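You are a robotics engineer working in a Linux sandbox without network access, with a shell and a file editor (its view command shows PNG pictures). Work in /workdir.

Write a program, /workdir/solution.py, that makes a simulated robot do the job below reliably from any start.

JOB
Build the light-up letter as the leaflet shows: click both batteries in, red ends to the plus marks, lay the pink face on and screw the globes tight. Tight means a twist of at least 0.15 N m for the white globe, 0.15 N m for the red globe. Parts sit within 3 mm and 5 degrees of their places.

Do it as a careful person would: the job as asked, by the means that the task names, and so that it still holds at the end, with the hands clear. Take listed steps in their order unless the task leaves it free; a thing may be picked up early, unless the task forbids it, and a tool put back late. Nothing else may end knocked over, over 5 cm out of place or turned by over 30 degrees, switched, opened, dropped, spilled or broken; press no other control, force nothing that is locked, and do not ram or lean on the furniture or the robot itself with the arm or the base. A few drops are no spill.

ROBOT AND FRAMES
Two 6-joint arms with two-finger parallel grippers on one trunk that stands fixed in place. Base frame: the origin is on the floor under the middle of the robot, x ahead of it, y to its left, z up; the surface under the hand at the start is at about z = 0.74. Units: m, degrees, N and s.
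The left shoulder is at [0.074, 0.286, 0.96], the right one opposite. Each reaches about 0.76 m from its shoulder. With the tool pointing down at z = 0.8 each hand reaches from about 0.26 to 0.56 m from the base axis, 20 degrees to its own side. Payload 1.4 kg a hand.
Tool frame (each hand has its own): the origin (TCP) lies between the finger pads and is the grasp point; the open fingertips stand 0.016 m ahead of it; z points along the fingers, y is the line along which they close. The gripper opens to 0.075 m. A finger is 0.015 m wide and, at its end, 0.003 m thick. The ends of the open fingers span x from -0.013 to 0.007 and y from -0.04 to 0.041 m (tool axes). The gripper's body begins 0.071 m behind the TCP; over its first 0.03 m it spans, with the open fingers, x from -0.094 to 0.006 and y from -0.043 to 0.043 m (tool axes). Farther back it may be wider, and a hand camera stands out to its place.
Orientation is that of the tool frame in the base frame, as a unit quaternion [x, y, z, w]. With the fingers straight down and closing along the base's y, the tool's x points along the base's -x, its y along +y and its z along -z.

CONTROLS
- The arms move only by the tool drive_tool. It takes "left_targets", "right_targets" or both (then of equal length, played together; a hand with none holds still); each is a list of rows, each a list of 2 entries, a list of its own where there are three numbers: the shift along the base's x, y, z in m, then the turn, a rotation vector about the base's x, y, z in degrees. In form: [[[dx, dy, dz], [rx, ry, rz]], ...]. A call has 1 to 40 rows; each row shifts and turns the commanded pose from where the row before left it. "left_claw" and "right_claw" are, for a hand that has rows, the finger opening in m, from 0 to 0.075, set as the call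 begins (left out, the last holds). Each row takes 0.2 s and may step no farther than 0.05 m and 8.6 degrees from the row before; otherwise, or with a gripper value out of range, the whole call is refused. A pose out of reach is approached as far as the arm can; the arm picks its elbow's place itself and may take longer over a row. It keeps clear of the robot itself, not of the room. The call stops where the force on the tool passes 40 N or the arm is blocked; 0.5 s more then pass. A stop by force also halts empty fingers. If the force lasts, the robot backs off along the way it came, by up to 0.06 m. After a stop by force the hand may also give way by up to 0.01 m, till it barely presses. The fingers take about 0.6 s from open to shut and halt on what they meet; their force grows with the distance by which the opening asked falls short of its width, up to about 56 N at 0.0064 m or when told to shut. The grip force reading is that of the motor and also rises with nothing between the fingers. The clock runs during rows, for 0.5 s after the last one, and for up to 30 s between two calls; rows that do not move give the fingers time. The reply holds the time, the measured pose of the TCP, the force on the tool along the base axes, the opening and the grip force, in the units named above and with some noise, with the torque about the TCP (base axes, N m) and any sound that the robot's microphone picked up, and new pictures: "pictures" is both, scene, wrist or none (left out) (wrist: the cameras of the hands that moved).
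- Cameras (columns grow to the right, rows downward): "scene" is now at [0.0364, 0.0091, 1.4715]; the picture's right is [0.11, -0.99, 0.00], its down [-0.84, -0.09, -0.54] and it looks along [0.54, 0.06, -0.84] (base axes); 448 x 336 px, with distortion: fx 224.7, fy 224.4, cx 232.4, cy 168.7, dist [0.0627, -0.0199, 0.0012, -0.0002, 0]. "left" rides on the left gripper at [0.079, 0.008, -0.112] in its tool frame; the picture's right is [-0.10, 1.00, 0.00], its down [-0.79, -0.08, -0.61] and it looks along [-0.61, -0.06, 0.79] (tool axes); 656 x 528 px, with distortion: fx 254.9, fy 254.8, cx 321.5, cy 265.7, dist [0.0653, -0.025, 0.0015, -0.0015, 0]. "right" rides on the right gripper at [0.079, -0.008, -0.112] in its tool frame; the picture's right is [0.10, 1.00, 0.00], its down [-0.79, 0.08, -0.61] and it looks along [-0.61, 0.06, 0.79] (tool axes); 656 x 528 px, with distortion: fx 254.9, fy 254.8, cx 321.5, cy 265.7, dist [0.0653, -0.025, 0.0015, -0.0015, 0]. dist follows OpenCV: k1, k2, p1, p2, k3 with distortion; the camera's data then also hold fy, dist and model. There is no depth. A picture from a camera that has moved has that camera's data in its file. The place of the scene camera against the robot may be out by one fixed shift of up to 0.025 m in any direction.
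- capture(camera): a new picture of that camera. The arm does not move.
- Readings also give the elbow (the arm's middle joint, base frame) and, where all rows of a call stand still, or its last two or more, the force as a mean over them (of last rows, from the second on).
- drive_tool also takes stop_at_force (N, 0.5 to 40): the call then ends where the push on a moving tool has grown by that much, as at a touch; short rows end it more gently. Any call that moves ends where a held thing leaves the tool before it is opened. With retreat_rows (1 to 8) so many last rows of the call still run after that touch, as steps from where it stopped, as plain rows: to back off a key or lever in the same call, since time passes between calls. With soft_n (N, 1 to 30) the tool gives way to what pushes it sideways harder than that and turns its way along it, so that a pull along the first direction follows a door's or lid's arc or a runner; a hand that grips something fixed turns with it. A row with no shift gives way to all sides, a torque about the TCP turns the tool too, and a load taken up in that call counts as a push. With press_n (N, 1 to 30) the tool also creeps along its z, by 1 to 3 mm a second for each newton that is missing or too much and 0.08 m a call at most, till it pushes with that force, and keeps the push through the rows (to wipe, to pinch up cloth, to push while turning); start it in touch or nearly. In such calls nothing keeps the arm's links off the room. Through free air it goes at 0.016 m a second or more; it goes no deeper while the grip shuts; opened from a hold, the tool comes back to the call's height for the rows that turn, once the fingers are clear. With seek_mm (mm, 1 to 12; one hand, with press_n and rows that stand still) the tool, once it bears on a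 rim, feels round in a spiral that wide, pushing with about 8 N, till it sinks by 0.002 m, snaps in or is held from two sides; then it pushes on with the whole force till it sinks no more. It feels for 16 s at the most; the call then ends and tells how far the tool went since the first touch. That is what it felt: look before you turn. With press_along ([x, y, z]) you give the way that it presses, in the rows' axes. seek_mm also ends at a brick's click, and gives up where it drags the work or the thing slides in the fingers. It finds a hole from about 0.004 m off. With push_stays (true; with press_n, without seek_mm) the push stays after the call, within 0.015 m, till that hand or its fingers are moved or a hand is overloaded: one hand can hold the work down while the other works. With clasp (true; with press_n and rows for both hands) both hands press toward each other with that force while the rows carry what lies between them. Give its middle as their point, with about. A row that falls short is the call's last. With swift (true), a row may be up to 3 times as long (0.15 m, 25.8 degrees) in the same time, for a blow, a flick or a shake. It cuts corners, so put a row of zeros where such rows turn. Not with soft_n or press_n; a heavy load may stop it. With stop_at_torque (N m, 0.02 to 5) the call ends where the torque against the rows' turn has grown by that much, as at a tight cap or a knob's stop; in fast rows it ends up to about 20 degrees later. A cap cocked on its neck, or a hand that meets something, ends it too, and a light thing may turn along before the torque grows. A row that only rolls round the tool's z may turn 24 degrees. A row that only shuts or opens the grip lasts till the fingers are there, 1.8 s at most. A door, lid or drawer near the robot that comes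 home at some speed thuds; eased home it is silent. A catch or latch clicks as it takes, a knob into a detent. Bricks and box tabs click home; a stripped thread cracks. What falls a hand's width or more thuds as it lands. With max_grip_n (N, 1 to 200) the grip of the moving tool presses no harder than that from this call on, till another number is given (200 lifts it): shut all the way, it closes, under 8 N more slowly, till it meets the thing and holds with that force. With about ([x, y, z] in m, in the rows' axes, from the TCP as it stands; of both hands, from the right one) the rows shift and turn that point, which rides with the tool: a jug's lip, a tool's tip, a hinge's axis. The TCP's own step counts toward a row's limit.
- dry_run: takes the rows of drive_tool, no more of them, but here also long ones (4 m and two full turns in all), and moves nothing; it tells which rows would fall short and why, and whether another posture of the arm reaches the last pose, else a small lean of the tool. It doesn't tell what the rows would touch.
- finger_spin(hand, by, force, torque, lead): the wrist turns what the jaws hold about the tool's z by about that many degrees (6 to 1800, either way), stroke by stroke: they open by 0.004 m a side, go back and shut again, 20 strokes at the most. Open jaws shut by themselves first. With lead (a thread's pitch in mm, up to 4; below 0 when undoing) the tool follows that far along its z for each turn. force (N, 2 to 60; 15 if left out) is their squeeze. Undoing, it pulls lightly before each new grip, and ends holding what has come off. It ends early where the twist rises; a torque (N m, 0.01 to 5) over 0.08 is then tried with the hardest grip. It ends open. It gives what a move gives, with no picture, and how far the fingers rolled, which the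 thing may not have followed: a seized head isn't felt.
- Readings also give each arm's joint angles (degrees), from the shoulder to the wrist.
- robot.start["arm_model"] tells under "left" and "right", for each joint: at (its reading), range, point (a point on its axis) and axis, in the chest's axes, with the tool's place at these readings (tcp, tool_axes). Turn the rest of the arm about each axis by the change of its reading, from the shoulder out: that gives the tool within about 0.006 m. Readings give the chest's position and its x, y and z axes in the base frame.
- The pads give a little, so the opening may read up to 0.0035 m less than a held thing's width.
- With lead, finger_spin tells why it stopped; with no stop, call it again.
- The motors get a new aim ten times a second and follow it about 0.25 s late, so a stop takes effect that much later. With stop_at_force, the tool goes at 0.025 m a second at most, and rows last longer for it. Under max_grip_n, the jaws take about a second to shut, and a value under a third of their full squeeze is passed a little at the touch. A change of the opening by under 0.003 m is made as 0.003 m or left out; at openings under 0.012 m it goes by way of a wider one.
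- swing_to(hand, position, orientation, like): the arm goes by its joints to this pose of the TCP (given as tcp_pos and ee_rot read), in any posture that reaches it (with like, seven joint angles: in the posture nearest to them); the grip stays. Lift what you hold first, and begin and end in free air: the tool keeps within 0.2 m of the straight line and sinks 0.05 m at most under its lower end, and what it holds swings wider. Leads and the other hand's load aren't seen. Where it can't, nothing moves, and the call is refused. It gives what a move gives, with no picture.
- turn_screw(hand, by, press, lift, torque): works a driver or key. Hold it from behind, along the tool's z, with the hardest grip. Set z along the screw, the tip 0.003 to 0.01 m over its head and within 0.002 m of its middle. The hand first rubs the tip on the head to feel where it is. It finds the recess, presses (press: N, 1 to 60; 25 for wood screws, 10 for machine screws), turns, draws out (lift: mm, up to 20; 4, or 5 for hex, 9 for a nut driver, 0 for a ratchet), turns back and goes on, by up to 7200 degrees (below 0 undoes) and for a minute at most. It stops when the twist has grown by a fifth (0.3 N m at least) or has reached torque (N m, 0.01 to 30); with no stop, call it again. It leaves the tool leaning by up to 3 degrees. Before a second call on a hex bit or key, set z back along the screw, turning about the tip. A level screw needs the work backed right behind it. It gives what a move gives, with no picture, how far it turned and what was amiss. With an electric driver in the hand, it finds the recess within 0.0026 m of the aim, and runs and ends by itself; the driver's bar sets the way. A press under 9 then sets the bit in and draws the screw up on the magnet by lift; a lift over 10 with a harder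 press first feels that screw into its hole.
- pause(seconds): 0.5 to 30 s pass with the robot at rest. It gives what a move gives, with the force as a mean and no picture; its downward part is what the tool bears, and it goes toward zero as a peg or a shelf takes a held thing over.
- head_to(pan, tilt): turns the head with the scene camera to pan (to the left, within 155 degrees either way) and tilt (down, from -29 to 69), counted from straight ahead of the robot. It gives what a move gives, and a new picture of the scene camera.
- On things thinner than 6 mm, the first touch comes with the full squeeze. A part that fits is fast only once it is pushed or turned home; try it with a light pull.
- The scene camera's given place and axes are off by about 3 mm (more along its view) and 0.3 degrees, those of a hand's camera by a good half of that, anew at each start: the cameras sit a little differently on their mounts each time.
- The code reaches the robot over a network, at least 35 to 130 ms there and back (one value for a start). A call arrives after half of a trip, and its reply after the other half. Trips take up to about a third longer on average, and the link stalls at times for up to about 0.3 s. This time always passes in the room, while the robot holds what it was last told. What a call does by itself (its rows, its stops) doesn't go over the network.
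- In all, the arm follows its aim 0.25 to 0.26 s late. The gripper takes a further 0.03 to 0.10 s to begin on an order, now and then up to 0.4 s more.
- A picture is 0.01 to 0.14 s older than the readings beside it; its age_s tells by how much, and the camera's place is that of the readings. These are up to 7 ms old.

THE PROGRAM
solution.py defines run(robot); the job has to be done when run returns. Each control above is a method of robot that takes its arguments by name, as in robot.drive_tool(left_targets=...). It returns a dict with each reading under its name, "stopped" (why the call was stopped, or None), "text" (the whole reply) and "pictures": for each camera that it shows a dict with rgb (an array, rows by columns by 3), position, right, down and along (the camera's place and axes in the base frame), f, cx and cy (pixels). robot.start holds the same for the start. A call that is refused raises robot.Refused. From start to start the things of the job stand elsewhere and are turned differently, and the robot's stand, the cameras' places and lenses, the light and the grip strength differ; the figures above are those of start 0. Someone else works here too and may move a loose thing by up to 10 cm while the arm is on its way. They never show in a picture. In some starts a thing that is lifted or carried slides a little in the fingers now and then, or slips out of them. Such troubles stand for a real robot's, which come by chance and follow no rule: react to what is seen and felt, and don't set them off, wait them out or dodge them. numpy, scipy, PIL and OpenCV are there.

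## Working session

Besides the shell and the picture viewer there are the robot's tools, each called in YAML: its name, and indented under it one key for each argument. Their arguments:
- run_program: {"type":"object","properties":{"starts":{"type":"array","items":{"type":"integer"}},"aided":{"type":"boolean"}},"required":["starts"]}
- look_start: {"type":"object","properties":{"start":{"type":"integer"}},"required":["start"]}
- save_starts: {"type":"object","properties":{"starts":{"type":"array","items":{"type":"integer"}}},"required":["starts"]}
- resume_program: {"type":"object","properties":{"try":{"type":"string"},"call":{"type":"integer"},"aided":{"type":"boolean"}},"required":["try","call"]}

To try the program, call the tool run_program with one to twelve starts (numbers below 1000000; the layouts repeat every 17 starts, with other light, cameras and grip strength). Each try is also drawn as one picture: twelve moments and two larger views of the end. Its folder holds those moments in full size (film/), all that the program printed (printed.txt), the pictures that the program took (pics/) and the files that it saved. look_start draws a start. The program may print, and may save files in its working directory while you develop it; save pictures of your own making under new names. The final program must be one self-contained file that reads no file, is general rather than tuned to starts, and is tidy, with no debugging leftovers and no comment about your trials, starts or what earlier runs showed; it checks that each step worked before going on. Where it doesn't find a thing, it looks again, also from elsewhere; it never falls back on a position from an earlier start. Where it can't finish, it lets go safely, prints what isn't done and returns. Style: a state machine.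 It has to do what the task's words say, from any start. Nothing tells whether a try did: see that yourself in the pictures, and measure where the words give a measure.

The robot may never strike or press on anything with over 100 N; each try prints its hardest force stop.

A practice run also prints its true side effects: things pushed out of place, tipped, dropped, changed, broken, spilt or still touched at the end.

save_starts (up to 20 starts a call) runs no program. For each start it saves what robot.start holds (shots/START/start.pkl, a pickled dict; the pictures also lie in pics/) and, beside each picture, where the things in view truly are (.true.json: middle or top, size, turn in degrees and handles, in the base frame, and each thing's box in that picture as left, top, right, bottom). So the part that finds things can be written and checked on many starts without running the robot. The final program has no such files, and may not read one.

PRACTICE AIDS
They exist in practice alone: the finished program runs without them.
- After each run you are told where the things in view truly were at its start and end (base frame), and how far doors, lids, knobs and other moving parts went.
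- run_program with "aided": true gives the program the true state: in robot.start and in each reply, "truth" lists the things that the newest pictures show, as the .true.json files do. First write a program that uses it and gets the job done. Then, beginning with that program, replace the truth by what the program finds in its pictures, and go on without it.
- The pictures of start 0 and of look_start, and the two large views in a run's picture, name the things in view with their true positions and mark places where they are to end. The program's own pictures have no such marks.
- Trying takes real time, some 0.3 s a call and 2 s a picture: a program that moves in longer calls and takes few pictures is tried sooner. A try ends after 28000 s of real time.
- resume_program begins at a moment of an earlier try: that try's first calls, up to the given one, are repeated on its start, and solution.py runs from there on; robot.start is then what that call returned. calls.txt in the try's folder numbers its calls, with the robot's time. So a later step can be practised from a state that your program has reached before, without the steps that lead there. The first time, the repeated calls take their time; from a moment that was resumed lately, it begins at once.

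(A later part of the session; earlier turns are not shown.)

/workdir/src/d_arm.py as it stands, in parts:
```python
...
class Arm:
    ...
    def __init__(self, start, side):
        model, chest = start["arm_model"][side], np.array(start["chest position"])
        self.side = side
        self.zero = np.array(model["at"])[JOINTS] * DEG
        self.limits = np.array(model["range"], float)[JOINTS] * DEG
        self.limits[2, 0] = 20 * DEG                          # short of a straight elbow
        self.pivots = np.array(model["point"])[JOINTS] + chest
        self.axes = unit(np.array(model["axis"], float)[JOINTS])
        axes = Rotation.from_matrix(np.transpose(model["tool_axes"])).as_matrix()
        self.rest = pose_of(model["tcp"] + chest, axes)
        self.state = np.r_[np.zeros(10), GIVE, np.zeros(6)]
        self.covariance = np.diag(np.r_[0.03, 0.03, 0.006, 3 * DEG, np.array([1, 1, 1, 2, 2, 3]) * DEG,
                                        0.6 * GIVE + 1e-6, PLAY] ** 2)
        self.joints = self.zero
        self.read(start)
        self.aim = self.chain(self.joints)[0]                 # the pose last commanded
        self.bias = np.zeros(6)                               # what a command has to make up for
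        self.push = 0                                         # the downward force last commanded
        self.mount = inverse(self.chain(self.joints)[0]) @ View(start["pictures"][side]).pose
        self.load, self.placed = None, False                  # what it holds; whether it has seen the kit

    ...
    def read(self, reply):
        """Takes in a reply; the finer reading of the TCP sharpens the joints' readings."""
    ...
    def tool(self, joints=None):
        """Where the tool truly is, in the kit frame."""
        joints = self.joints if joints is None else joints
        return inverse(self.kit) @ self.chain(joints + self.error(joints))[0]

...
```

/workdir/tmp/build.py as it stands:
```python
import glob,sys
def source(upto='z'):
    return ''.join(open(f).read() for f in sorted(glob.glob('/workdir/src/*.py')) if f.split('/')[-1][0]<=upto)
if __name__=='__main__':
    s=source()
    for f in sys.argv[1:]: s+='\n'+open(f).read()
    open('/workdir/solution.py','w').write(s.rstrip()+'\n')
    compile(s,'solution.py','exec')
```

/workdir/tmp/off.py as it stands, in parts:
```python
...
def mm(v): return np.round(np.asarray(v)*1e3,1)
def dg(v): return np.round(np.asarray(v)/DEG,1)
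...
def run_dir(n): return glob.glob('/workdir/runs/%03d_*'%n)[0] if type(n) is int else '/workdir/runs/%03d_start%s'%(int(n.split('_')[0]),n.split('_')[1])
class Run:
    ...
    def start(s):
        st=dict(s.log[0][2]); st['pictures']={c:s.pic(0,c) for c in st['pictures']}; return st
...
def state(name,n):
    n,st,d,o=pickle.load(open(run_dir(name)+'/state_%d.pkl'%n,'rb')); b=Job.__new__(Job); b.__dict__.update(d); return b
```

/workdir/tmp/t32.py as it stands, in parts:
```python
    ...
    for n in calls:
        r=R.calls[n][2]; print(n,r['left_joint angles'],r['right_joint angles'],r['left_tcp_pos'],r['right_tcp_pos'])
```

```bash
cd /workdir && cat src/g_*.py
```

```text
# ---------------------------------------------------------------- the bench

KINDS = ("cell", "face", "white", "red")                      # in the leaflet's order
NAMES = {"cell": "battery", "face": "face", "white": "white globe", "red": "red globe"}
RESTING = {"cell": CELL_RADIUS, "face": 0, "white": GLOBE_HEIGHT, "red": GLOBE_HEIGHT}    # height on a flat top
SIGHT = 0.42                                                  # a hand camera tells parts this far off

# How far a part may be from where it is thought to be (mm, degrees), and the edges that prove it.
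LYING = {"cell": ((5, 5, 2), (0.1, 4, 8), 22), "face": ((5, 5, 8), (5, 5, 4), 60),
         "white": ((5, 5, 0.6), 0.1, 22), "red": ((5, 5, 0.6), 0.1, 22)}
HELD = {"cell": ((2, 0.3, 1.5), (0.3, 6, 0.3), 11), "face": (3, (2, 5, 2), 60),
        "white": ((1, 0.3, 1), 0.1, 15), "red": ((1, 0.3, 1), 0.1, 15)}


def seats_of(kind):
    if kind in POST_COLOURS:
        return [post for post, colour in enumerate(POST_COLOURS) if colour == kind]
    return list(range(len(HOLDERS) if kind == "cell" else 1))


class Relief:
    """A height map of the kit in millimetre cells, to tell what hides what."""

    CORNER = np.array([-0.25, -0.55])

    def __init__(self):
        self.heights = np.full((600, 1100), -BOARD_THICK, np.float32)

    def fill(self, outline, height):
        cells = np.round((np.asarray(outline)[:, 1::-1] - self.CORNER[::-1]) * 8000).astype(np.int32)
        cv2.fillPoly(self.heights, [cells], float(height), shift=3)

    def disc(self, middle, radius, height):
        self.fill(arc([middle[0], middle[1], 0], radius, 0, 360, 20), height)

    def at(self, points):
        cells = np.round((points[..., :2] - self.CORNER) * 1000).astype(int)
        return self.heights[np.clip(cells[..., 0], 0, 599), np.clip(cells[..., 1], 0, 1099)]

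    def shows(self, points, eye):
        rays = points[:, None] + unit(eye - points)[:, None] * np.arange(0.004, 0.11, 0.0012)[:, None]
        return ~(self.at(rays) > rays[..., 2] + 0.0004).any(1)


class Part:
    """A loose thing: its kind, its pose in the kit frame, and its seat once it is built in."""

    def __init__(self, kind, pose):
        self.kind, self.pose, self.seat = kind, pose, None
        self.in_hand = None                                   # its pose in the tool frame
        self.turned, self.attempts, self.tight = 0.0, 0, False    # of a globe on its post

    def take_up(self, arm):
        """Notes it as held; the fingers centre what is round, and square a battery up."""
        self.in_hand, arm.load = inverse(arm.tool()) @ self.pose, self
        if self.kind != "face":
            self.in_hand[1, 3] = 0
        if self.kind == "cell":
            along = self.in_hand[:3, 0]
            self.in_hand[:3, :3] = rot(np.cross(along, unit(along * [1, 0, 1]))) @ self.in_hand[:3, :3]

    def hulls(self):
        """Convex pieces that cover it, in its own frame."""
        if self.kind == "face":
            ring = letter(0)[:, :3]
            stem, near = ring[:, 1] < 0, ring[:, 0] < 0.001
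            pieces = (stem & ~near, stem & near, ~stem & near, ~stem & (ring[:, 0] > -0.005))
            return [np.vstack([ring[piece], ring[piece] + UP * FACE_THICK]) for piece in pieces]
        if self.kind == "cell":
            axes = ((0, 1, 0), (0, 0, 1))
            return [np.vstack([arc([x, 0, 0], CELL_RADIUS, 0, 360, 10, axes)[:, :3] for x in (CELL_FOOT, CELL_HEAD)])]
        rings = [arc(UP * np.sin(a) * GLOBE_RADIUS, np.cos(a) * GLOBE_RADIUS, 0, 360, 14)[:, :3]
                 for a in np.arange(-75, 76, 25) * DEG]
        return [np.vstack(rings + [arc(-UP * GLOBE_HEIGHT, 0.008, 0, 360, 8)[:, :3]])]

    def edges(self, eye):
        if self.kind == "face":
            return face_edges(eye)
        if self.kind == "cell":
            return cell_edges(eye)
        return globe_edges(eye, RED if self.kind == "red" else ANY)


class Bench(Rig):
    """The robot together with what it knows of the kit."""

    def __init__(self, robot):
        super().__init__(robot)
        self.parts, self.plus_ends = [], [0, 0]
        self.arm = None                                       # the arm at work
        for arm in self.arms.values():
            self.calibrate_mount(arm)

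    def loose(self, kind):
        return [part for part in self.parts if part.kind == kind and part.seat is None and part.in_hand is None]

    def seated(self, kind):
        return [part for part in self.parts if part.kind == kind and part.seat is not None]

    def slack_globes(self):
        return [globe for globe in self.seated("white") + self.seated("red") if not globe.tight]

    def due(self):
        """The kind of part that the leaflet asks for next."""
        return next((kind for kind in KINDS if self.free_seats(kind)), None)

    def relief(self, without=None):
        relief = Relief()
        relief.fill(box(BOARD[0], BOARD[1], -BOARD[2], BOARD[2]), 0)
        for *sides, height in BLOCKS:
            relief.fill(box(*sides), height)
        relief.fill(letter(0), RIM)
        relief.fill(letter(0, WALL), 0.003)
        for post in POSTS:
            relief.disc(post, 0.008, RIM)
        lying = [part for part in self.parts if part is not without and part.in_hand is None]
        for part in lying:
            if part.kind == "face":
                outline = apply(part.pose, letter(FACE_THICK)[:, :3])
                relief.fill(outline, outline[:, 2].max())
        for post in POSTS:
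            relief.disc(post, THREAD_RADIUS, THREAD_TOP)
            relief.disc(post, 0.0025, POST_TOP)
        for part in lying:
            if part.kind == "cell":
                outline = np.c_[box(CELL_FOOT, CELL_HEAD, -CELL_RADIUS, CELL_RADIUS), np.zeros(4)]
                relief.fill(apply(part.pose, outline), part.pose[2, 3] + 0.8 * CELL_RADIUS)
            elif part.kind != "face":
                for radius, height in ((1.0, 0.2), (0.85, 0.7), (0.55, 1.0)):
                    relief.disc(part.pose[:2, 3], radius * GLOBE_RADIUS, part.pose[2, 3] + height * GLOBE_RADIUS)
        return relief

    def fixed_edges(self, eye, relief, board):
        """The edges in sight of the letter as it now stands, with or without those of the board."""
        parts = [foot_edges(eye)] + [board_edges(eye)] * board
        if self.seated("face"):
            lid = self.seated("face")[0].pose
            edges = face_edges(apply(inverse(lid), eye), holes=False)
            parts.append(np.c_[apply(lid, edges[:, :3]), edges[:, 3:]])
        else:
            full = [part.seat for part in self.seated("cell")]
            empty = [(HOLDERS[k], self.plus_ends[k]) for k in range(2) if k not in full]
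            parts.append(open_shell_edges(eye, empty))
        edges = np.vstack(parts)
        return edges[relief.shows(edges[:, :3], eye)]

    def picture(self, arm):
        """The hand camera's view from where the arm stands, placed by the arm's readings."""
        for _ in range(3):
            before = arm.joints
            self.play(arm, pictures="wrist")
            if np.abs(arm.joints - before).max() < 1.0 * DEG:
                break
        view = View(self.reply["pictures"][arm.side])
        view.pose = arm.tool() @ arm.mount
        view.hide_hand(arm.tool(), arm.width)
        return view

    def calibrate_mount(self, arm):
        """Finds how the camera truly sits on the hand, from the outline of the fingers."""
        view = View(self.robot.start["pictures"][arm.side])
        view.pose, anchor = arm.mount, pose_of(arm.mount[:3, 3])
        edges = finger_edges(arm.width) - np.r_[view.eye, np.zeros(6)]
        match = view.fit(lambda pose: edges, anchor, spread(3, 0.12), 10, 0.5)
        if match.holds(45, 0.65):
            arm.mount = anchor @ inverse(match.pose) @ arm.mount

    def register(self, view, doubt, board=True):
        """Fits the camera's pose to the kit's fixed edges."""
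        anchor, relief = pose_of(view.eye), self.relief()

        def model(pose):
            eye = apply(anchor @ inverse(pose), view.eye)
            return self.fixed_edges(eye, relief, board) - np.r_[view.eye, np.zeros(6)]

        sigma = np.sqrt(np.diag(doubt))
        pixels = view.focal[0] * (sigma[:3].max() / view.eye[2] + sigma[3:].max())
        match = view.fit(model, anchor, np.linalg.inv(doubt), max(6, 2.5 * pixels), 1.5)
        match.pose = anchor @ inverse(match.pose) @ view.pose
        return match

    def register_anew(self, arm, view):
        """Allows that the kit has shifted, and seeks it in the picture."""
        state, covariance = arm.state, arm.covariance
        arm.covariance = covariance + np.diag(np.r_[0.02, 0.02, 0.002, 3 * DEG, np.full(6, DEG), np.zeros(12)] ** 2)
        found = best_poses(seek_kit(view, 0, (np.zeros(2), (0.12, 0.12)), np.arange(-30, 31, 3) * DEG), 0.1, 2)
        for shift in [np.eye(4)] + found:
            kit = pose_of(state[:3], rot(UP * state[3])) @ shift
            arm.state = np.r_[kit[:3, 3], heading(kit), state[4:]]
            view.pose = arm.tool() @ arm.mount
            match = self.register(view, arm.camera_doubt())
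            if match.holds(100, 0.7):
                return True, match
        arm.state, arm.covariance = state, covariance
        return False, None

    def look(self, arm):
        """Takes a picture and corrects the arm's idea of where it is."""
        view = self.picture(arm)
        hand = view.hidden.copy()
        if arm.load:
            for hull in arm.load.hulls():
                view.hide(apply(arm.tool() @ arm.load.in_hand, hull), 5)
        arm.loosen(0.001, 0.3 * DEG)                          # the shell has play in its chocks
        match = self.register(view, arm.camera_doubt(), board=False)
        if not match.holds(70, 0.8):
            match = self.register(view, arm.camera_doubt())
        view.placed = match.holds(20, 0.6)
        if not view.placed and not arm.load:
            view.placed, match = self.register_anew(arm, view)
        if view.placed:
            arm.learn(match.pose, match.information)
            arm.placed = True
        view.pose = arm.tool() @ arm.mount
        view.hidden = hand
        return view

    def fit_part(self, view, part, pose, prior, reach=10):
        relief = self.relief(without=part)

        def model(pose):
            edges = part.edges(apply(inverse(pose), view.eye))
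            return edges[relief.shows(apply(pose, edges[:, :3]), view.eye)]

        return view.fit(model, pose, prior, reach, 0.7, 0.6)

    def refit(self, view, part):
        """Sharpens the pose of a loose part.  Tells whether it is seen there."""
        shift, turn, inliers = LYING[part.kind]
        known = part in self.parts
        prior = spread(np.minimum(shift, 1.5) if known else shift, turn, part.pose)
        match = self.fit_part(view, part, part.pose, prior, 24 if part.kind == "face" and not known else 10)
        seen = match.holds(inliers, 0.55 if known else 0.63)
        if seen:
            part.pose = match.pose
            if part.kind in POST_COLOURS:
                part.pose[2, 3] = GLOBE_HEIGHT
        return seen

    def refit_held(self, view, arm):
        """Finds how the part now sits in the fingers.  Tells whether it is seen there."""
        part, tool = arm.load, arm.tool()
        shift, turn, inliers = HELD[part.kind]
        pose, prior = tool @ part.in_hand, spread(shift, turn, tool)
        match = self.fit_part(view, part, pose, prior, 4)
        if match.share < 0.75:                                # it may have slid down
            prior = np.linalg.inv(np.linalg.inv(prior) + np.diag([0, 0, 0.004, 0, 0, 0]) ** 2)
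            slid = max((self.fit_part(view, part, raised(pose, -drop), prior, reach)
                        for drop, reach in ((0, 16), (0.003, 6), (0.006, 6))), key=lambda other: other.inliers)
            match = slid if slid.inliers > 1.15 * match.inliers else match
        if match.holds(inliers, 0.55):
            part.in_hand = inverse(tool) @ match.pose
        return match.holds(inliers, 0.55)

    def globe_height(self, view, globe):
        """How high the middle of a globe stands on its post, or None if it is not seen there."""
        match = self.fit_part(view, globe, globe.pose, spread((0.5, 0.5, 5), 0.1))
        return match.pose[2, 3] if match.holds(22, 0.55) else None

    def in_sight(self, view, part, share):
        points = apply(part.pose, np.vstack(part.hulls()))
        seen = view.sample(view.hidden, points[None])[1][0] & self.relief(without=part).shows(points, view.eye)
        return seen.mean() > share and np.linalg.norm(view.eye - part.pose[:3, 3]) < SIGHT

    def scan(self, view):
        """Brings the list of loose parts up to date with what a view shows."""
        if not self.seated("face"):
            self.plus_ends = [known or plus_end(view, holder) for known, holder in zip(self.plus_ends, HOLDERS)]
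        hand = view.hidden.copy()
        for part in self.parts:
            if part.seat is not None or part.in_hand is not None:
                pose = part.pose if part.in_hand is None else self.arm.tool() @ part.in_hand
                for hull in part.hulls():
                    view.hide(apply(pose, hull), 3)
        for kind in KINDS:
            for part in self.loose(kind):
                if self.in_sight(view, part, 0.85) and not self.refit(view, part):
                    self.parts.remove(part)
            for pose in seek_parts(view, kind) if self.free_seats(kind) else []:
                self.consider(view, Part(kind, pose))
        view.hidden = hand

    def consider(self, view, part):
        """Lists a newly sighted part, if it bears a closer look."""
        if part.kind == "face":
            part.pose = raised(part.pose, -FACE_THICK / 2)
        if part.kind == "white" and self.relief().at(part.pose[:3, 3]) > 0.001:
            return
        apart = {"cell": 0.013, "face": np.inf}.get(part.kind, 0.025)
        if any(np.linalg.norm(gap(other.pose, part.pose)[:2]) < apart for other in self.loose(part.kind)):
            return
        if self.in_sight(view, part, 0.7) and self.refit(view, part):
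            self.parts.append(part)

    def free_seats(self, kind):
        taken = [part.seat for part in self.seated(kind)]
        return [seat for seat in seats_of(kind) if seat not in taken]
```

```bash
cd /workdir && cat tmp/dev.py tmp/lg.py tmp/sum.sh tmp/res.sh; cat tmp/off.py; cat tmp/mc.py
```

```text
import os as _os, pickle as _pickle, sys as _sys, traceback as _tb
np.set_printoptions(precision=3,suppress=True,linewidth=200)
LOG=[]; VIEWS=[]
def mm(v): return str(np.round(np.asarray(v)*1e3,1).tolist()).replace(', ',' ')
def dg(v): return str(np.round(np.asarray(v)/DEG,1).tolist()).replace(', ',' ')
def show(g): return '%s %s'%(mm(g[:3]),dg(g[3:]))
class Rec:
    def __init__(s,robot): s._r=robot; s.start=robot.start; s.Refused=robot.Refused; s.n=0; s.truth=robot.start.get('truth'); s.t=0; LOG.append(('start',{},s._slim(robot.start),0))
    def _slim(s,r):
        d=dict(r); d['pictures']={c:dict(p,rgb=cv2.imencode('.png',np.asarray(p['rgb']),[cv2.IMWRITE_PNG_COMPRESSION,1])[1]) for c,p in (r.get('pictures') or {}).items()}; return d
    def __getattr__(s,name):
        def f(**kw):
            r=getattr(s._r,name)(**kw); s.n+=1; LOG.append((name,kw,s._slim(r),s.n)); s.t=r.get('time_s',s.t)
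            if r.get('truth') and r.get('pictures'): s.truth=r['truth']
            extra=[l for l in r['text'].split('\n') if ('reach' in l or not l.startswith(('time_s','left_','right_','chest','head pan','left joints','right joints','pictures'))) and l and l!='taken']
            if (extra and name!='capture') or r.get('stopped'): say('   [call %d t=%s]'%(s.n,r.get('time_s')),r.get('stopped'),extra)
            return r
        return f
_OUT=open('trace.txt','w')
def say(*a): print(*a,file=_OUT,flush=True)
def dump(): _pickle.dump(LOG,open('log.pkl','wb')); _pickle.dump(VIEWS,open('views.pkl','wb'))
TRUE_NAMES={'cell':'batt','face':'face','white':'white','red':'red'}
def truth_of(b,kind,near):
    T=b.robot.truth or []
    sh=[t for t in (b.robot.start.get('truth') or [])+T if 'shell' in t['name']]
    if sh: truth_of.o=np.array(sh[-1]['centre'])-[.0515,0,.024]
    c=[t for t in T if TRUE_NAMES[kind] in t['name']]
    if not c or not hasattr(truth_of,'o'): return ''
    off={'face':[.0515,0,.004],'cell':[0,0,0]}.get(kind,[0,0,-.002])
    t=min(c,key=lambda t:np.linalg.norm(np.array(t['centre'])-truth_of.o-off-near))
    return 'true %s yaw %s tilt %s'%(mm(np.array(t['centre'])-truth_of.o-off),t['yaw'],t['tilt'])
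def _wrap(cls,name,fn):
    old=getattr(cls,name)
    def f(s,*a,**k): return fn(old,s,*a,**k)
    f.__name__=name; setattr(cls,name,f)
def _reg(old,s,view,doubt,board=True):
    m=old(s,view,doubt,board); say('   look',s.robot.n,'B' if board else 'L',m.inliers,'%.2f'%m.share,show(gap(view.pose,m.pose))); return m
_wrap(Bench,'register',_reg)
def _look(old,s,arm):
    v=old(s,arm); VIEWS.append(dict(n=s.robot.n,side=arm.side,pose=v.pose,tool=arm.tool(),width=arm.width,placed=v.placed,truth=s.robot.truth,parts=[dict(p.__dict__) for p in s.parts],plus=list(s.plus_ends))); return v
_wrap(Bench,'look',_look)
def _fit(old,s,view,part,pose,prior,reach=10):
    m=old(s,view,part,pose,prior,reach)
    if (s.plan and part is s.plan.part) or part.seat is not None or part not in s.parts or m.share<.55: say('     fit',part.kind,'held' if part.in_hand is not None else '',m.inliers,'%.2f'%m.share,'by',show(gap(pose,m.pose)),'at',mm(m.pose[:3,3]),dg(rotvec(m.pose)) if part.kind in('cell','face') else '',truth_of(s,part.kind,m.pose[:3,3]))
    return m
_wrap(Bench,'fit_part',_fit)
def _rep(tag):
    def fn(old,s,arm,*a,**k):
        n=s.robot.n; r=old(s,arm,*a,**k); t=arm.tool(); T=[x[0] if type(x) is tuple else x for x in a if type(x) is tuple or np.shape(x)==(4,4)]
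        say('   ',tag,s.robot.n,'(%d)'%(s.robot.n-n),'err '+show(gap(T[-1],t)) if T else 'tcp '+mm(t[:3,3])+' b %.0f'%(bearing_of(t)/DEG),'load '+mm((t@arm.load.in_hand)[:3,3]) if arm.load else '','F',arm.force,'Mz',arm.moment[2],'w %.1f g %.0f'%(arm.width*1e3,arm.grip),'trail %.1f'%(r*1e3) if tag=='lift' else ''); return r
    return fn
for _n in('settle','descend','lift','press','work_fingers'): _wrap(Rig,_n,_rep(_n))
def checkpoint(b,state):
    d=dict(b.__dict__); r=d.pop('robot'); d.pop('reply'); d.pop('find_kit',None)
    if _os.path.exists('state_%d.pkl'%r.n): return
    objs=list(b.arms.values())+b.parts+([b.plan,b.plan.part] if b.plan else [])
    class P(_pickle.Pickler):
        def reducer_override(s,o):
            if type(o).__name__ in('Arm','Part','Plan'): return (Blank,(type(o).__name__,),o.__dict__)
            return NotImplemented
    P(open('state_%d.pkl'%r.n,'wb')).dump((r.n,state,d,getattr(truth_of,'o',None)))
import types as _types
def Blank(name): c=globals()[name]; return c.__new__(c)
_m=_types.ModuleType('devblank'); _m.Blank=Blank; _sys.modules['devblank']=_m; Blank.__module__='devblank'
def _state(old,s):
    checkpoint(s,old.__name__)
    p=s.plan; say('==',old.__name__,s.robot.n,'t=%s'%s.robot.t,('%s%s %s lean %.0f b %.0f cost %.1f'%(p.part.kind,p.seat,p.arm.side,lean_of(p.part.pose@p.grip)/DEG,bearing_of(p.part.pose@p.grip)/DEG,p.cost)) if old.__name__=='approach' else '')
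    try: return old(s)
    except Exception as e: say('!! ',repr(e)); raise
for _n in [n for n in('find_kit','survey','choose','make_plan','approach','pick','carry','click_in','lay_on','start_thread','screw','finish','search','recover','set_down','check_globe','give_up','check_battery','check_face','reach_globe','press_face','press_battery') if hasattr(Job,n)]: _wrap(Job,_n,_state)
RESUME=STATE=None
def run(robot):
    try:
        if RESUME:
            n,state,d,o=_pickle.load(open(RESUME,'rb')); b=Job.__new__(Job); b.robot=Rec(robot); b.reply=robot.start; b.__dict__.update(d); b.robot.n=n
            if o is not None: truth_of.o=o
            if 'left_width' in robot.start: b.take(robot.start)
            if 'main' in globals(): return main(b)
            b.find_kit=getattr(b,STATE or state)
        else: b=Job(Rec(robot))
        b.run(); print('calls',b.robot.n,'pictures',len(VIEWS),'time',b.robot.t)
    except Exception as e: say('!!!! CRASH',_tb.format_exc()); print('CRASH',repr(e))
    finally: dump()
exec(open('off.py').read())
R=Run(sys.argv[1]); side=sys.argv[2]; lo,hi=int(sys.argv[3]),int(sys.argv[4])
a=Arm(R.start(),side); pose=a.aim.copy()
for name,kw,r,n in R.log[1:]:
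    if name!='drive_tool' or side+'_targets' not in kw: continue
    for s,t in kw[side+'_targets']: pose=moved(pose,np.r_[s,np.array(t)*DEG])
    a.read(r); aim=a.joints.copy()
    for _ in range(8):
        p,J,_=a.chain(aim); aim=aim+np.linalg.solve(J,gap(p,pose))
    if lo<=n<=hi:
        print(n,len(kw[side+'_targets']),{k:v for k,v in kw.items() if 'targets' not in k},r['time_s'],'q',dg(a.joints),'lag',dg(aim-a.joints),'miss',mm(gap(a.chain(a.joints)[0],pose)[:3]),'F',a.force,'M',a.moment,'w',a.width,(r['stopped'] or '')[:50])
        if len(sys.argv)>5 and n==int(sys.argv[5]): print(kw[side+'_targets']); print(r['text'])
    if r['stopped'] or 'out of reach' in r['text']: pose=a.chain(a.joints)[0]
#!/bin/bash
cd /workdir; for d in runs/$(printf %03d $1)_*; do echo "#### $d"; grep -E "^== (appr|search|recover|give|finish|set_down)|!!|call" $d/trace.txt | grep -v "torque grew" | cut -c1-130; done
#!/bin/bash
# res.sh RUN CALL [extra]
cd /workdir; D=$(ls -d runs/$(printf %03d $1)_*); echo "RESUME='/workdir/$D/state_$2.pkl'" > tmp/r.py; python3 tmp/build.py tmp/dev.py tmp/r.py $3; ls $D/state_$2.pkl
import sys,pickle,time,json; sys.path.insert(0,'/workdir/tmp')
from build import source
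exec(source()); np.set_printoptions(precision=4,suppress=True,linewidth=200)
def mm(v): return np.round(np.asarray(v)*1e3,1)
def dg(v): return np.round(np.asarray(v)/DEG,1)
def show(g): return '%s mm %s deg'%(mm(g[:3]),dg(g[3:]))
class Fake:
    def __init__(s,start): s.start=start
def nominal(b):
    b.plus_ends=[1,1]
    b.parts=[Part('face',pose_of([0,.255,.010]))]+[Part('cell',pose_of([-.033,y,.011])) for y in(-.165,-.22)]+[Part(k,pose_of([x,y,.021])) for k,x,y in(('white',.067,-.165),('white',.067,-.235),('white',.137,-.27),('red',.067,-.305),('red',.137,-.2))]
def draw(view,items,scale=3,box=None):
    im=cv2.resize(view.image[...,::-1].astype(np.uint8),None,fx=scale,fy=scale,interpolation=cv2.INTER_CUBIC)
    for pts,col in items:
        for p in (view.project(pts)+.5)*scale-.5:
            if np.all(np.abs(p)<5000): cv2.circle(im,(int(round(p[0]*8)),int(round(p[1]*8))),8,col,-1,cv2.LINE_AA,3)
    return im
def around(view,im,pt,w,h,scale=3):
    c=(view.project(np.array([pt]))[0]+.5)*scale
    return cv2.getRectSubPix(im,(w,h),(float(c[0]),float(c[1])))[::-1,::-1].copy()
def sheet(ims,cols,out='/workdir/tmp/a.png'):
    ims=list(ims)
    while len(ims)%cols: ims.append(np.zeros_like(ims[0]))
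    cv2.imwrite(out,np.vstack([np.hstack(ims[i:i+cols]) for i in range(0,len(ims),cols)]))

import glob
def run_dir(n): return glob.glob('/workdir/runs/%03d_*'%n)[0] if type(n) is int else '/workdir/runs/%03d_start%s'%(int(n.split('_')[0]),n.split('_')[1])
class Run:
    def __init__(s,n):
        s.dir=run_dir(n); s.log=pickle.load(open(s.dir+'/log.pkl','rb')); s.views={v['n']:v for v in pickle.load(open(s.dir+'/views.pkl','rb'))}
        s.off=min(s.views)-min(k for _,_,r,k in s.log[1:] if r['pictures'] and 'scene' not in r['pictures']) if s.views else 0
        s.calls={k:(name,kw,r) for name,kw,r,k in s.log}
    def pic(s,n,side):
        p=dict(s.calls[n][2]['pictures'][side]); p['rgb']=cv2.imdecode(p['rgb'],1); return p
    def start(s):
        st=dict(s.log[0][2]); st['pictures']={c:s.pic(0,c) for c in st['pictures']}; return st
    def view(s,n):
        d=s.views[n]; v=View(s.pic(n,d['side'])); v.pose=d['pose']; v.hide_hand(d['tool'],d['width']); v.tool=d['tool']; v.placed=d['placed']; v.d=d; return v
    def bench(s,n):
        b=Job.__new__(Job); d=s.views[n]; b.plus_ends=d['plus']; b.parts=[]; b.plan=None
        for x in d['parts']: p=Part(x['kind'],x['pose']); p.__dict__.update(x); b.parts.append(p)
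        return b
def lags(R,side,lo,hi):
    st=R.start(); a=Arm(st,side); pose=a.chain(a.aim)[0]
    for name,kw,r,n in R.log[1:]:
        if name!='drive_tool' or side+'_targets' not in kw: continue
        for s,t in kw[side+'_targets']: pose=moved(pose,np.r_[s,np.array(t)*DEG])
        a.read(r); aim=a.joints.copy()
        for _ in range(8):
            p,J,_=a.chain(aim); aim=aim+np.linalg.solve(J,gap(p,pose))
        if r['stopped']: pose=a.chain(a.joints)[0]
        if lo<=n<=hi: print(n,len(kw[side+'_targets']),r['time_s'],'q',np.round(a.joints/DEG,2),'lag',np.round((aim-a.joints)/DEG,2),'F',a.force,'M',a.moment)
import types as _types
def Blank(name): c=globals()[name]; return c.__new__(c)
_m=_types.ModuleType('devblank'); _m.Blank=Blank; sys.modules['devblank']=_m
def state(name,n):
    n,st,d,o=pickle.load(open(run_dir(name)+'/state_%d.pkl'%n,'rb')); b=Job.__new__(Job); b.__dict__.update(d); return b
exec(open('off.py').read())
import collections
LAY=[(.496,.01),(.546,-.04),(.496,.11),(.446,-.04),(.446,.06),(.496,.16),(.496,.06),(.446,.01),(.396,.06),(.346,.01),(.396,.11),(.396,-.04)]
st=pickle.load(open('/workdir/shots/0/start.pkl','rb')); rng=np.random.default_rng(int(sys.argv[1])); T=collections.Counter(); F=collections.Counter()
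def bench(lay):
    b=Job(Fake(st)); nominal(b)
    for a in b.arms.values(): a.state[:3]=[lay[0]-.0515,lay[1],.749]
    return b
def free(b,p):
    r=b.relief(without=p); pts=apply(p.pose,np.vstack(p.hulls())); h=r.at(pts)
    return h.max()<.0095 and h.min()>-.001 if p.kind!='face' else h.max()<.0095 and (h>-.001).mean()>.7
t0=time.time()
while time.time()-t0<float(sys.argv[2]):
    lay=LAY[rng.integers(12)]; b=bench(lay); p=b.parts[rng.integers(1,3)]; old=p.pose
    for _ in range(100):
        a=rng.uniform(0,7); p.pose=moved(old,np.r_[rng.uniform(.03,.1)*np.array([np.cos(a),np.sin(a)]),0,0,0,rng.uniform(-1,1)*float(sys.argv[3])*DEG])
        if p.kind=='cell': p.pose[2,3]=.0071
        if free(b,p): break
    T[p.kind]+=1; d=p.pose
    for kind in KINDS[:KINDS.index(p.kind)]:
        for s,q in zip(seats_of(kind),b.loose(kind)): b.built_in(q,s)
    try:
        while b.free_seats(p.kind):
            pl=b.next_plan(p.kind)
            if pl.seat is None: pl.part.pose=pl.goal; T["relay"]+=1
            else: b.built_in(pl.part,pl.seat)
    except Setback:
        F[p.kind]+=1; left=b.loose(p.kind); print(lay,p.kind,mm(d[:2,3]),dg(heading(d)),'left',[mm(q.pose[:2,3]) for q in left],b.free_seats(p.kind),'grips',[[len(b.feasible_grips(a,q)) for a in b.arms.values()] for q in left],flush=True)
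print(T,F)
```

```bash
cd /workdir/tmp && python3 lg.py 34_134 left 92 108; sed -n 1,5p ../runs/034_start134/calls.txt
```

```text
92 4 {} 168.1 q [39.9 56.5 54.5 35.9 87.2 -2.6] lag [ 0.1 -0.4 -0.3 -0.  -0.1  0.1] miss [ 1.1 -2.3  6.4] F [-6.   5.6 -1.2] M [-0.04 -0.07  0.04] w 0.0319 
93 7 {} 170.0 q [21.  53.4 57.8 36.3 98.1 17.2] lag [ 0.1  0.7 -0.3  0.1  0.2  0.5] miss [-0.2 -0.7 -5.2] F [-9.4  3.2 -1.5] M [-0.03 -0.06 -0.01] w 0.0319 
94 1 {'pictures': 'wrist'} 170.8 q [21.  53.3 57.9 36.2 98.1 17.2] lag [ 0.1  0.8 -0.4  0.1  0.2  0.4] miss [-0.3 -1.1 -5.6] F [-1.64  0.38 -0.27] M [-0.02  0.   -0.03] w 0.0319 
95 11 {} 173.7 q [21.  54.8 59.8 33.2 98.8 17.7] lag [-0.2  0.3 -0.4  0.3 -0.3 -0.1] miss [ 0.7  1.4 -0.8] F [-3.1  0.5 -0.1] M [-0.01 -0.01 -0.03] w 0.0319 
96 9 {} 176.0 q [20.5 55.3 59.3 33.6 98.3 17.7] lag [ 0.2 -0.  -0.1  0.1  0.1 -0.2] miss [-0.4 -1.3  0.8] F [ 8.2 -3.8 -0.8] M [0.05 0.02 0.01] w 0.0319 
97 9 {} 178.4 q [20.9 55.6 59.1 33.8 98.7 17.5] lag [-0.1 -0.4  0.2 -0.1 -0.2  0. ] miss [ 0.4 -0.1  2.5] F [-1.4  0.1 -0.7] M [-0.01 -0.02  0.  ] w 0.0319 
98 1 {'pictures': 'wrist'} 179.1 q [20.9 55.6 59.1 33.8 98.7 17.5] lag [-0.1 -0.4  0.2 -0.1 -0.2  0. ] miss [ 0.3 -0.1  2.5] F [-1.24  0.52 -0.67] M [0.   0.   0.01] w 0.0319 
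99 6 {} 181.0 q [20.8 56.6 60.6 31.4 98.4 17.5] lag [ 0.   1.   1.3  1.7 -0.2 -0. ] miss [-15.6   4.8 -19.7] F [-7.7  2.5  2.2] M [ 0.06 -0.18  0.  ] w 0.0319 
100 1 {'pictures': 'wrist'} 181.8 q [20.9 56.7 60.5 31.5 98.5 17.5] lag [-0.   1.   1.5  1.6 -0.3 -0. ] miss [-15.6   5.2 -19.8] F [-2.86  1.22  2.79] M [ 0.   -0.05  0.02] w 0.0319 
101 18 {} 186.1 q [ 15.   66.4  40.2  51.4  62.4 -57.4] lag [-0.   2.2  0.5  3.8  1.  -1. ] miss [-21.    9.4 -28.1] F [-7.8  1.9  2.5] M [-0.13  0.02  0.06] w 0.0319 
102 2 {} 187.0 q [ 15.1  66.   41.   51.1  62.3 -57.4] lag [-0.2  0.4 -0.9  0.4 -0.  -0.1] miss [1.8 1.1 1. ] F [12.3 -3.   0.1] M [0.   0.52 0.  ] w 0.0319 
103 1 {'max_grip_n': 200, 'left_claw': 0.046} 188.0 q [ 15.   65.9  41.   51.3  62.2 -57.4] lag [-0.   0.5 -0.9  0.2  0.1 -0.1] miss [ 2.2 -0.   0. ] F [-1.66  0.41 -0.01] M [-0.03 -0.01  0.  ] w 0.0459 
104 17 {} 192.2 q [ 28.1  73.1  26.4  61.5 131.7  75.4] lag [-0.1  1.6  0.7  3.6  0.1 -0.5] miss [-17.9  10.6 -22.2] F [-6.4  4.3  2.2] M [ 0.01 -0.06 -0.04] w 0.0461 
105 1 {'max_grip_n': 26, 'left_claw': 0.0} 193.8 q [ 28.5  73.3  26.7  59.3 132.7  76. ] lag [-0.4  1.3  0.4  5.8 -0.9 -1.1] miss [-23.6  15.2 -22.2] F [-1.48  0.85  2.57] M [ 0.11  0.18 -0.03] w 0.0326 
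106 1 {'max_grip_n': 200, 'left_claw': 0.0446} 194.8 q [ 28.4  73.4  28.4  63.  132.3  75.8] lag [-0.4  1.2 -1.3  2.1 -0.5 -0.9] miss [-5.2  6.1 -7.3] F [-5.96  3.59 -0.4 ] M [-0.04 -0.08  0.05] w 0.0445 
107 4 {} 195.9 q [ 28.7  73.4  29.1  60.8 132.6  76.9] lag [-0.3  1.3 -6.7  7.3 -0.4 -1.2] miss [-6.1  5.6 16.3] F [ 8.7 -5.5 -0.1] M [ 0.    0.11 -0.01] w 0.0445 stopped in row 3 (left hand): the force on the too
108 1 {'max_grip_n': 200, 'left_claw': 0.056499999999999995} 196.9 q [ 28.6  74.8  28.5  62.1 132.4  76.8] lag [ 0.1 -1.4  0.6 -1.3  0.2  0.1] miss [ 5.7 -3.1 11.9] F [ 8.05 -4.99 -1.11] M [0.04 0.05 0.04] w 0.0566 
1 3.0 s drive_tool
2 5.1 s drive_tool
3 5.9 s drive_tool
4 8.9 s drive_tool
5 9.7 s drive_tool
```

```bash
cd /workdir && grep -n -A28 "== start_thread 98" runs/034_start134/trace.txt | cut -c1-190; cd tmp; python3 - <<'E'
exec(open('off.py').read())
import os
for n in (98,103):
    if os.path.exists(run_dir('34_134')+'/state_%d.pkl'%n):
        b=state('34_134',n); a=b.arms['left']; print(n,dg(a.bias),mm(a.tool()[:3,3]),dg(a.state[4:10]),dg(a.state[10:16]),b.turning and dg(np.array(b.turning[1:])), mm(a.state[:3]))
E
```

```text
134:== start_thread 98 t=179.1 
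135-    press 99 (1) err [-0.8 0.9 -2.9] [0.1 0.6 -0.0] load [159.2 -51.1 59.6] F [-7.7  2.5  2.2] Mz 0.0 w 31.9 g 55 
136-   look 100 L 52 0.93 [-0.1 -0.7 1.3] [-0.0 -0.0 -0.2]
137-   look 100 B 74 0.93 [1.1 -0.7 1.3] [-0.1 -0.1 -0.1]
138-     fit white held 27 0.87 by [-0.1 -0.1 0.0] [0.0 0.0 0.0] at [160.3 -52.7 61.2]  true [159.5 -52.0 62.0] yaw -48.0 tilt 0
139-    press 101 (1) err [5.4 -1.4 0.9] [-0.5 -1.1 0.9] load [165.5 -53.4 63.4] F [-7.8  1.9  2.5] Mz 0.06 w 31.9 g 54 
140-    work_fingers 103 (1) tcp [163.2 -51.7 65.8] b -74 load [163.6 -53.5 64.6] F [-1.66  0.41 -0.01] Mz 0.0 w 45.9 g 0 
141-== reach_globe 103 t=188.0 
142-== screw 103 t=188.0 
143-    work_fingers 105 (1) tcp [182.2 -68.9 85.0] b 53  F [-1.48  0.85  2.57] Mz -0.03 w 32.6 g 26 
144-!!  Setback('the fingers have lost the globe')
145-== recover 105 t=193.8 
146-    work_fingers 106 (1) tcp [164.0 -59.7 71.7] b 53  F [-5.96  3.59 -0.4 ] Mz 0.05 w 44.5 g 0 
147-   [call 107 t=195.9] stopped in row 3 (left hand): the force on the tool passed its limit at 40 N (the readings are from after the stop); the commanded pose is now the measured one ['st
148-!!  Setback('the arm was stopped: stopped in row 3 (left hand): the force on the tool passed its limit at 40 N (the readings are from after the stop); the commanded pose is now the measu
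149-== recover 107 t=195.9 
150-   [call 108 t=196.9] None ['stops so far: 1, the hardest at 40 N']
151-    work_fingers 108 (1) tcp [163.6 -61.6 58.9] b 53  F [ 8.05 -4.99 -1.11] Mz 0.04 w 56.6 g 0 
152-   [call 109 t=198.4] None ['stops so far: 1, the hardest at 40 N']
153-    lift 109 (1) tcp [159.1 -58.6 79.4] b 53  F [-24.2  15.1  -3. ] Mz 0.02 w 56.6 g 1 trail -0.6
154-   [call 110 t=199.8] None ['stops so far: 1, the hardest at 40 N']
155-   [call 111 t=200.6] None ['stops so far: 1, the hardest at 40 N']
156-   look 111 L 35 0.65 [2.2 3.0 -0.6] [-0.0 -0.1 0.7]
157-   look 111 B 56 0.60 [2.1 3.1 -0.8] [0.0 -0.0 0.8]
158-   look 111 B 90 0.89 [-7.8 5.5 -4.2] [0.3 -0.0 0.3]
159-   look 111 B 52 0.42 [1.6 0.6 -2.3] [0.8 0.3 0.8]
160-   look 111 B 48 0.28 [5.3 -5.4 13.4] [-0.9 -1.5 2.2]
161-== choose 111 t=200.6 
162-== reach_globe 111 t=200.6 
98 [-0.  -0.1 -0.1  0.1 -0.1 -0.1] [157.7 -51.4  76.2] [ 0.1 -0.9  0.5  3.4  2.5  2.4] [0.  0.  0.1 0.3 0.3 0. ] None [428.6 167.9 751.5]
103 [-0.  -0.1 -0.1  0.1 -0.1 -0.1] [163.2 -51.7  65.8] [ 0.1 -0.9  0.5  3.4  2.5  2.4] [0.  0.  0.1 0.3 0.3 0. ] None [427.6 168.3 750.8]
```

```bash
cd /workdir/tmp; python3 - <<'E'
exec(open('off.py').read())
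R=Run('34_134')
for n in (101,103,104,105,106,107): print(n,R.calls[n][2]['text'].replace('\n',' | ')[:900].split('right_tcp')[0],'\n')
st=R.start(); print(st['arm_model']['left'])
E
sed -n 162,200p ../runs/034_start134/trace.txt | cut -c1-170
```

```text
101 time_s: 186.1 | left_tcp_pos: [0.6098, 0.1071, 0.8228] | left_ee_rot: [0.6, 0.742, -0.152, 0.257] | left_wrist_force: [-7.8, 1.9, 2.5] | left_moment: [-0.13, 0.02, 0.06] | left_width: 0.0319 | left_gripper_force: 54.4 | left_joint angles: [15.0, 66.5, 0.0, 40.2, 51.4, 62.4, -57.4] | left_elbow: [0.3129, 0.2321, 1.0648] |  

103 time_s: 188.0 | left_tcp_pos: [0.608, 0.107, 0.8239] | left_ee_rot: [0.599, 0.743, -0.154, 0.256] | left_wrist_force: [-2.0, 0.7, 0.9] | left_mean force: [-1.66, 0.41, -0.01] | left_moment: [-0.03, -0.01, 0.0] | left_width: 0.0459 | left_gripper_force: 0.1 | left_joint angles: [15.0, 65.9, 0.0, 41.0, 51.3, 62.2, -57.4] | left_elbow: [0.3121, 0.232, 1.068] |  

104 time_s: 192.2 | left_tcp_pos: [0.6156, 0.0932, 0.8381] | left_ee_rot: [-0.424, 0.82, 0.096, 0.372] | left_wrist_force: [-6.4, 4.3, 2.2] | left_moment: [0.01, -0.06, -0.04] | left_width: 0.0461 | left_gripper_force: 0.7 | left_joint angles: [28.1, 73.1, 0.0, 26.4, 61.5, 131.7, 75.4] | left_elbow: [0.3011, 0.172, 1.0371] |  

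105 time_s: 193.8 | left_tcp_pos: [0.6212, 0.0885, 0.8381] | left_ee_rot: [-0.429, 0.812, 0.087, 0.386] | left_wrist_force: [5.8, -4.7, 1.6] | left_mean force: [-1.48, 0.85, 2.57] | left_moment: [0.11, 0.18, -0.03] | left_width: 0.0326 | left_gripper_force: 26.4 | left_joint angles: [28.4, 73.3, 0.0, 26.7, 59.3, 132.7, 76.0] | left_elbow: [0.3, 0.1698, 1.036] |  

106 time_s: 194.8 | left_tcp_pos: [0.6029, 0.0976, 0.8232] | left_ee_rot: [-0.415, 0.828, 0.122, 0.358] | left_wrist_force: [-7.5, 4.9, 0.2] | left_mean force: [-5.96, 3.59, -0.4] | left_moment: [-0.04, -0.08, 0.05] | left_width: 0.0445 | left_gripper_force: 0.0 | left_joint angles: [28.4, 73.4, 0.0, 28.4, 63.0, 132.3, 75.8] | left_elbow: [0.3, 0.17, 1.0349] |  

107 time_s: 195.9 | left_tcp_pos: [0.6082, 0.0926, 0.8222] | left_ee_rot: [-0.424, 0.82, 0.109, 0.368] | left_wrist_force: [8.7, -5.5, -0.1] | left_moment: [0.0, 0.11, -0.01] | left_width: 0.0445 | left_gripper_force: 0.1 | left_joint angles: [28.7, 73.4, 0.0, 29.1, 60.8, 132.6, 76.9] | left_elbow: [0.299, 0.169, 1.035] |  

{'at': [29.33, 12.58, 0.0, 92.74, 73.54, 89.74, 29.28], 'range': [[-148.0, 173.0], [-88.0, 118.0], [0.0, 0.0], [2.0, 175.0], [-88.0, 88.0], [2.0, 178.0], [-118.0, 118.0]], 'point': [[0.06, 0.3, -0.0409], [0.0774, 0.2902, 0.0], [0.0774, 0.2902, 0.0], [0.1275, 0.262, 0.2577], [0.3474, 0.1385, 0.2508], [0.3831, 0.1185, 0.1776], [0.3492, 0.1373, 0.1415]], 'axis': [[0.0, 0.0, -1.0], [0.4898, 0.8718, 0.0], [0.0, 0.0, 0.0], [0.4898, 0.8718, 0.0], [0.4898, 0.8718, 0.0], [0.8716, -0.4897, 0.02], [-0.0153, 0.0137, 0.9998]], 'slides': [False, False, False, False, False, False, False], 'tcp': [0.3072, 0.1356, 0.0099], 'tool_axes': [[-0.9999, 0.0008, -0.0153], [0.001, 0.9999, -0.0137], [0.0153, -0.0137, -0.9998]]}
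== reach_globe 111 t=200.6 
   [call 112 t=203.5] None ['stops so far: 1, the hardest at 40 N']
   [call 113 t=204.3] None ['stops so far: 1, the hardest at 40 N']
   look 113 L 25 1.00 [-0.8 -0.1 -0.3] [-0.0 0.0 0.0]
   look 113 B 55 1.00 [-1.2 -0.5 -0.5] [0.0 0.1 0.1]
   [call 114 t=207.1] None ['stops so far: 1, the hardest at 40 N']
   [call 115 t=209.5] None ['stops so far: 1, the hardest at 40 N']
   [call 116 t=211.9] None ['stops so far: 1, the hardest at 40 N']
    settle 116 (3) err [0.6 -0.4 2.1] [0.1 0.3 -0.0]  F [-0.2  0.6  1. ] Mz 0.02 w 45.6 g 0 
   [call 117 t=212.6] None ['stops so far: 1, the hardest at 40 N']
   look 117 L 28 0.97 [0.2 0.0 0.0] [-0.0 -0.0 -0.1]
   look 117 B 56 0.98 [-0.1 -0.0 -0.0] [-0.0 -0.0 0.0]
   [call 118 t=215.3] None ['stops so far: 1, the hardest at 40 N']
   [call 119 t=216.0] None ['stops so far: 1, the hardest at 40 N']
    descend 119 (2) err [-0.8 -0.7 0.1] [-0.0 0.1 -0.1]  F [0.1 0.6 0. ] Mz 0.01 w 45.6 g 0 
== screw 119 t=216.0 
   [call 120 t=218.2] None ['stops so far: 1, the hardest at 40 N']
   [call 121 t=219.4] None ['stops so far: 1, the hardest at 40 N']
    work_fingers 121 (1) tcp [163.3 -56.7 61.5] b 40  F [-2.82  1.53  0.26] Mz -0.02 w 32.6 g 32 
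   [call 122 t=223.6] None ['stops so far: 1, the hardest at 40 N']
   [call 123 t=224.6] None ['stops so far: 1, the hardest at 40 N']
    work_fingers 123 (1) tcp [189.4 -58.7 96.8] b -79  F [-5.74  1.08  5.24] Mz 0.08 w 45.9 g 2 
   [call 124 t=228.3] None ['stops so far: 1, the hardest at 40 N']
   [call 125 t=229.6] None ['stops so far: 1, the hardest at 40 N']
    work_fingers 125 (1) tcp [162.1 -57.5 60.7] b 40  F [-1.86  0.55 -0.34] Mz -0.01 w 32.4 g 32 
   [call 126 t=233.6] None ['stops so far: 1, the hardest at 40 N']
   [call 127 t=234.5] None ['stops so far: 1, the hardest at 40 N']
    work_fingers 127 (1) tcp [176.5 -56.8 80.8] b -79  F [-8.06  1.42  1.66] Mz 0.03 w 46.6 g 1 
   [call 128 t=238.1] None ['stops so far: 1, the hardest at 40 N']
   [call 129 t=239.4] None ['stops so far: 1, the hardest at 40 N']
    work_fingers 129 (1) tcp [161.6 -56.9 64.3] b 40  F [-4.15  2.09 -0.05] Mz 0.0 w 32.4 g 33 
   [call 130 t=243.0] None ['stops so far: 1, the hardest at 40 N']
   [call 131 t=244.0] None ['stops so far: 1, the hardest at 40 N']
    work_fingers 131 (1) tcp [190.7 -59.4 101.4] b -80  F [-6.49  1.13  1.98] Mz 0.04 w 45.6 g 1 
   [call 132 t=247.6] None ['stops so far: 1, the hardest at 40 N']
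   [call 133 t=248.7] None ['stops so far: 1, the hardest at 40 N']
    work_fingers 133 (1) tcp [162.7 -57.9 60.2] b 40  F [-5.61  2.52 -0.16] Mz 0.01 w 32.1 g 33 
   [call 134 t=253.1] None ['stops so far: 1, the hardest at 40 N']
   [call 135 t=254.0] None ['stops so far: 1, the hardest at 40 N']
```

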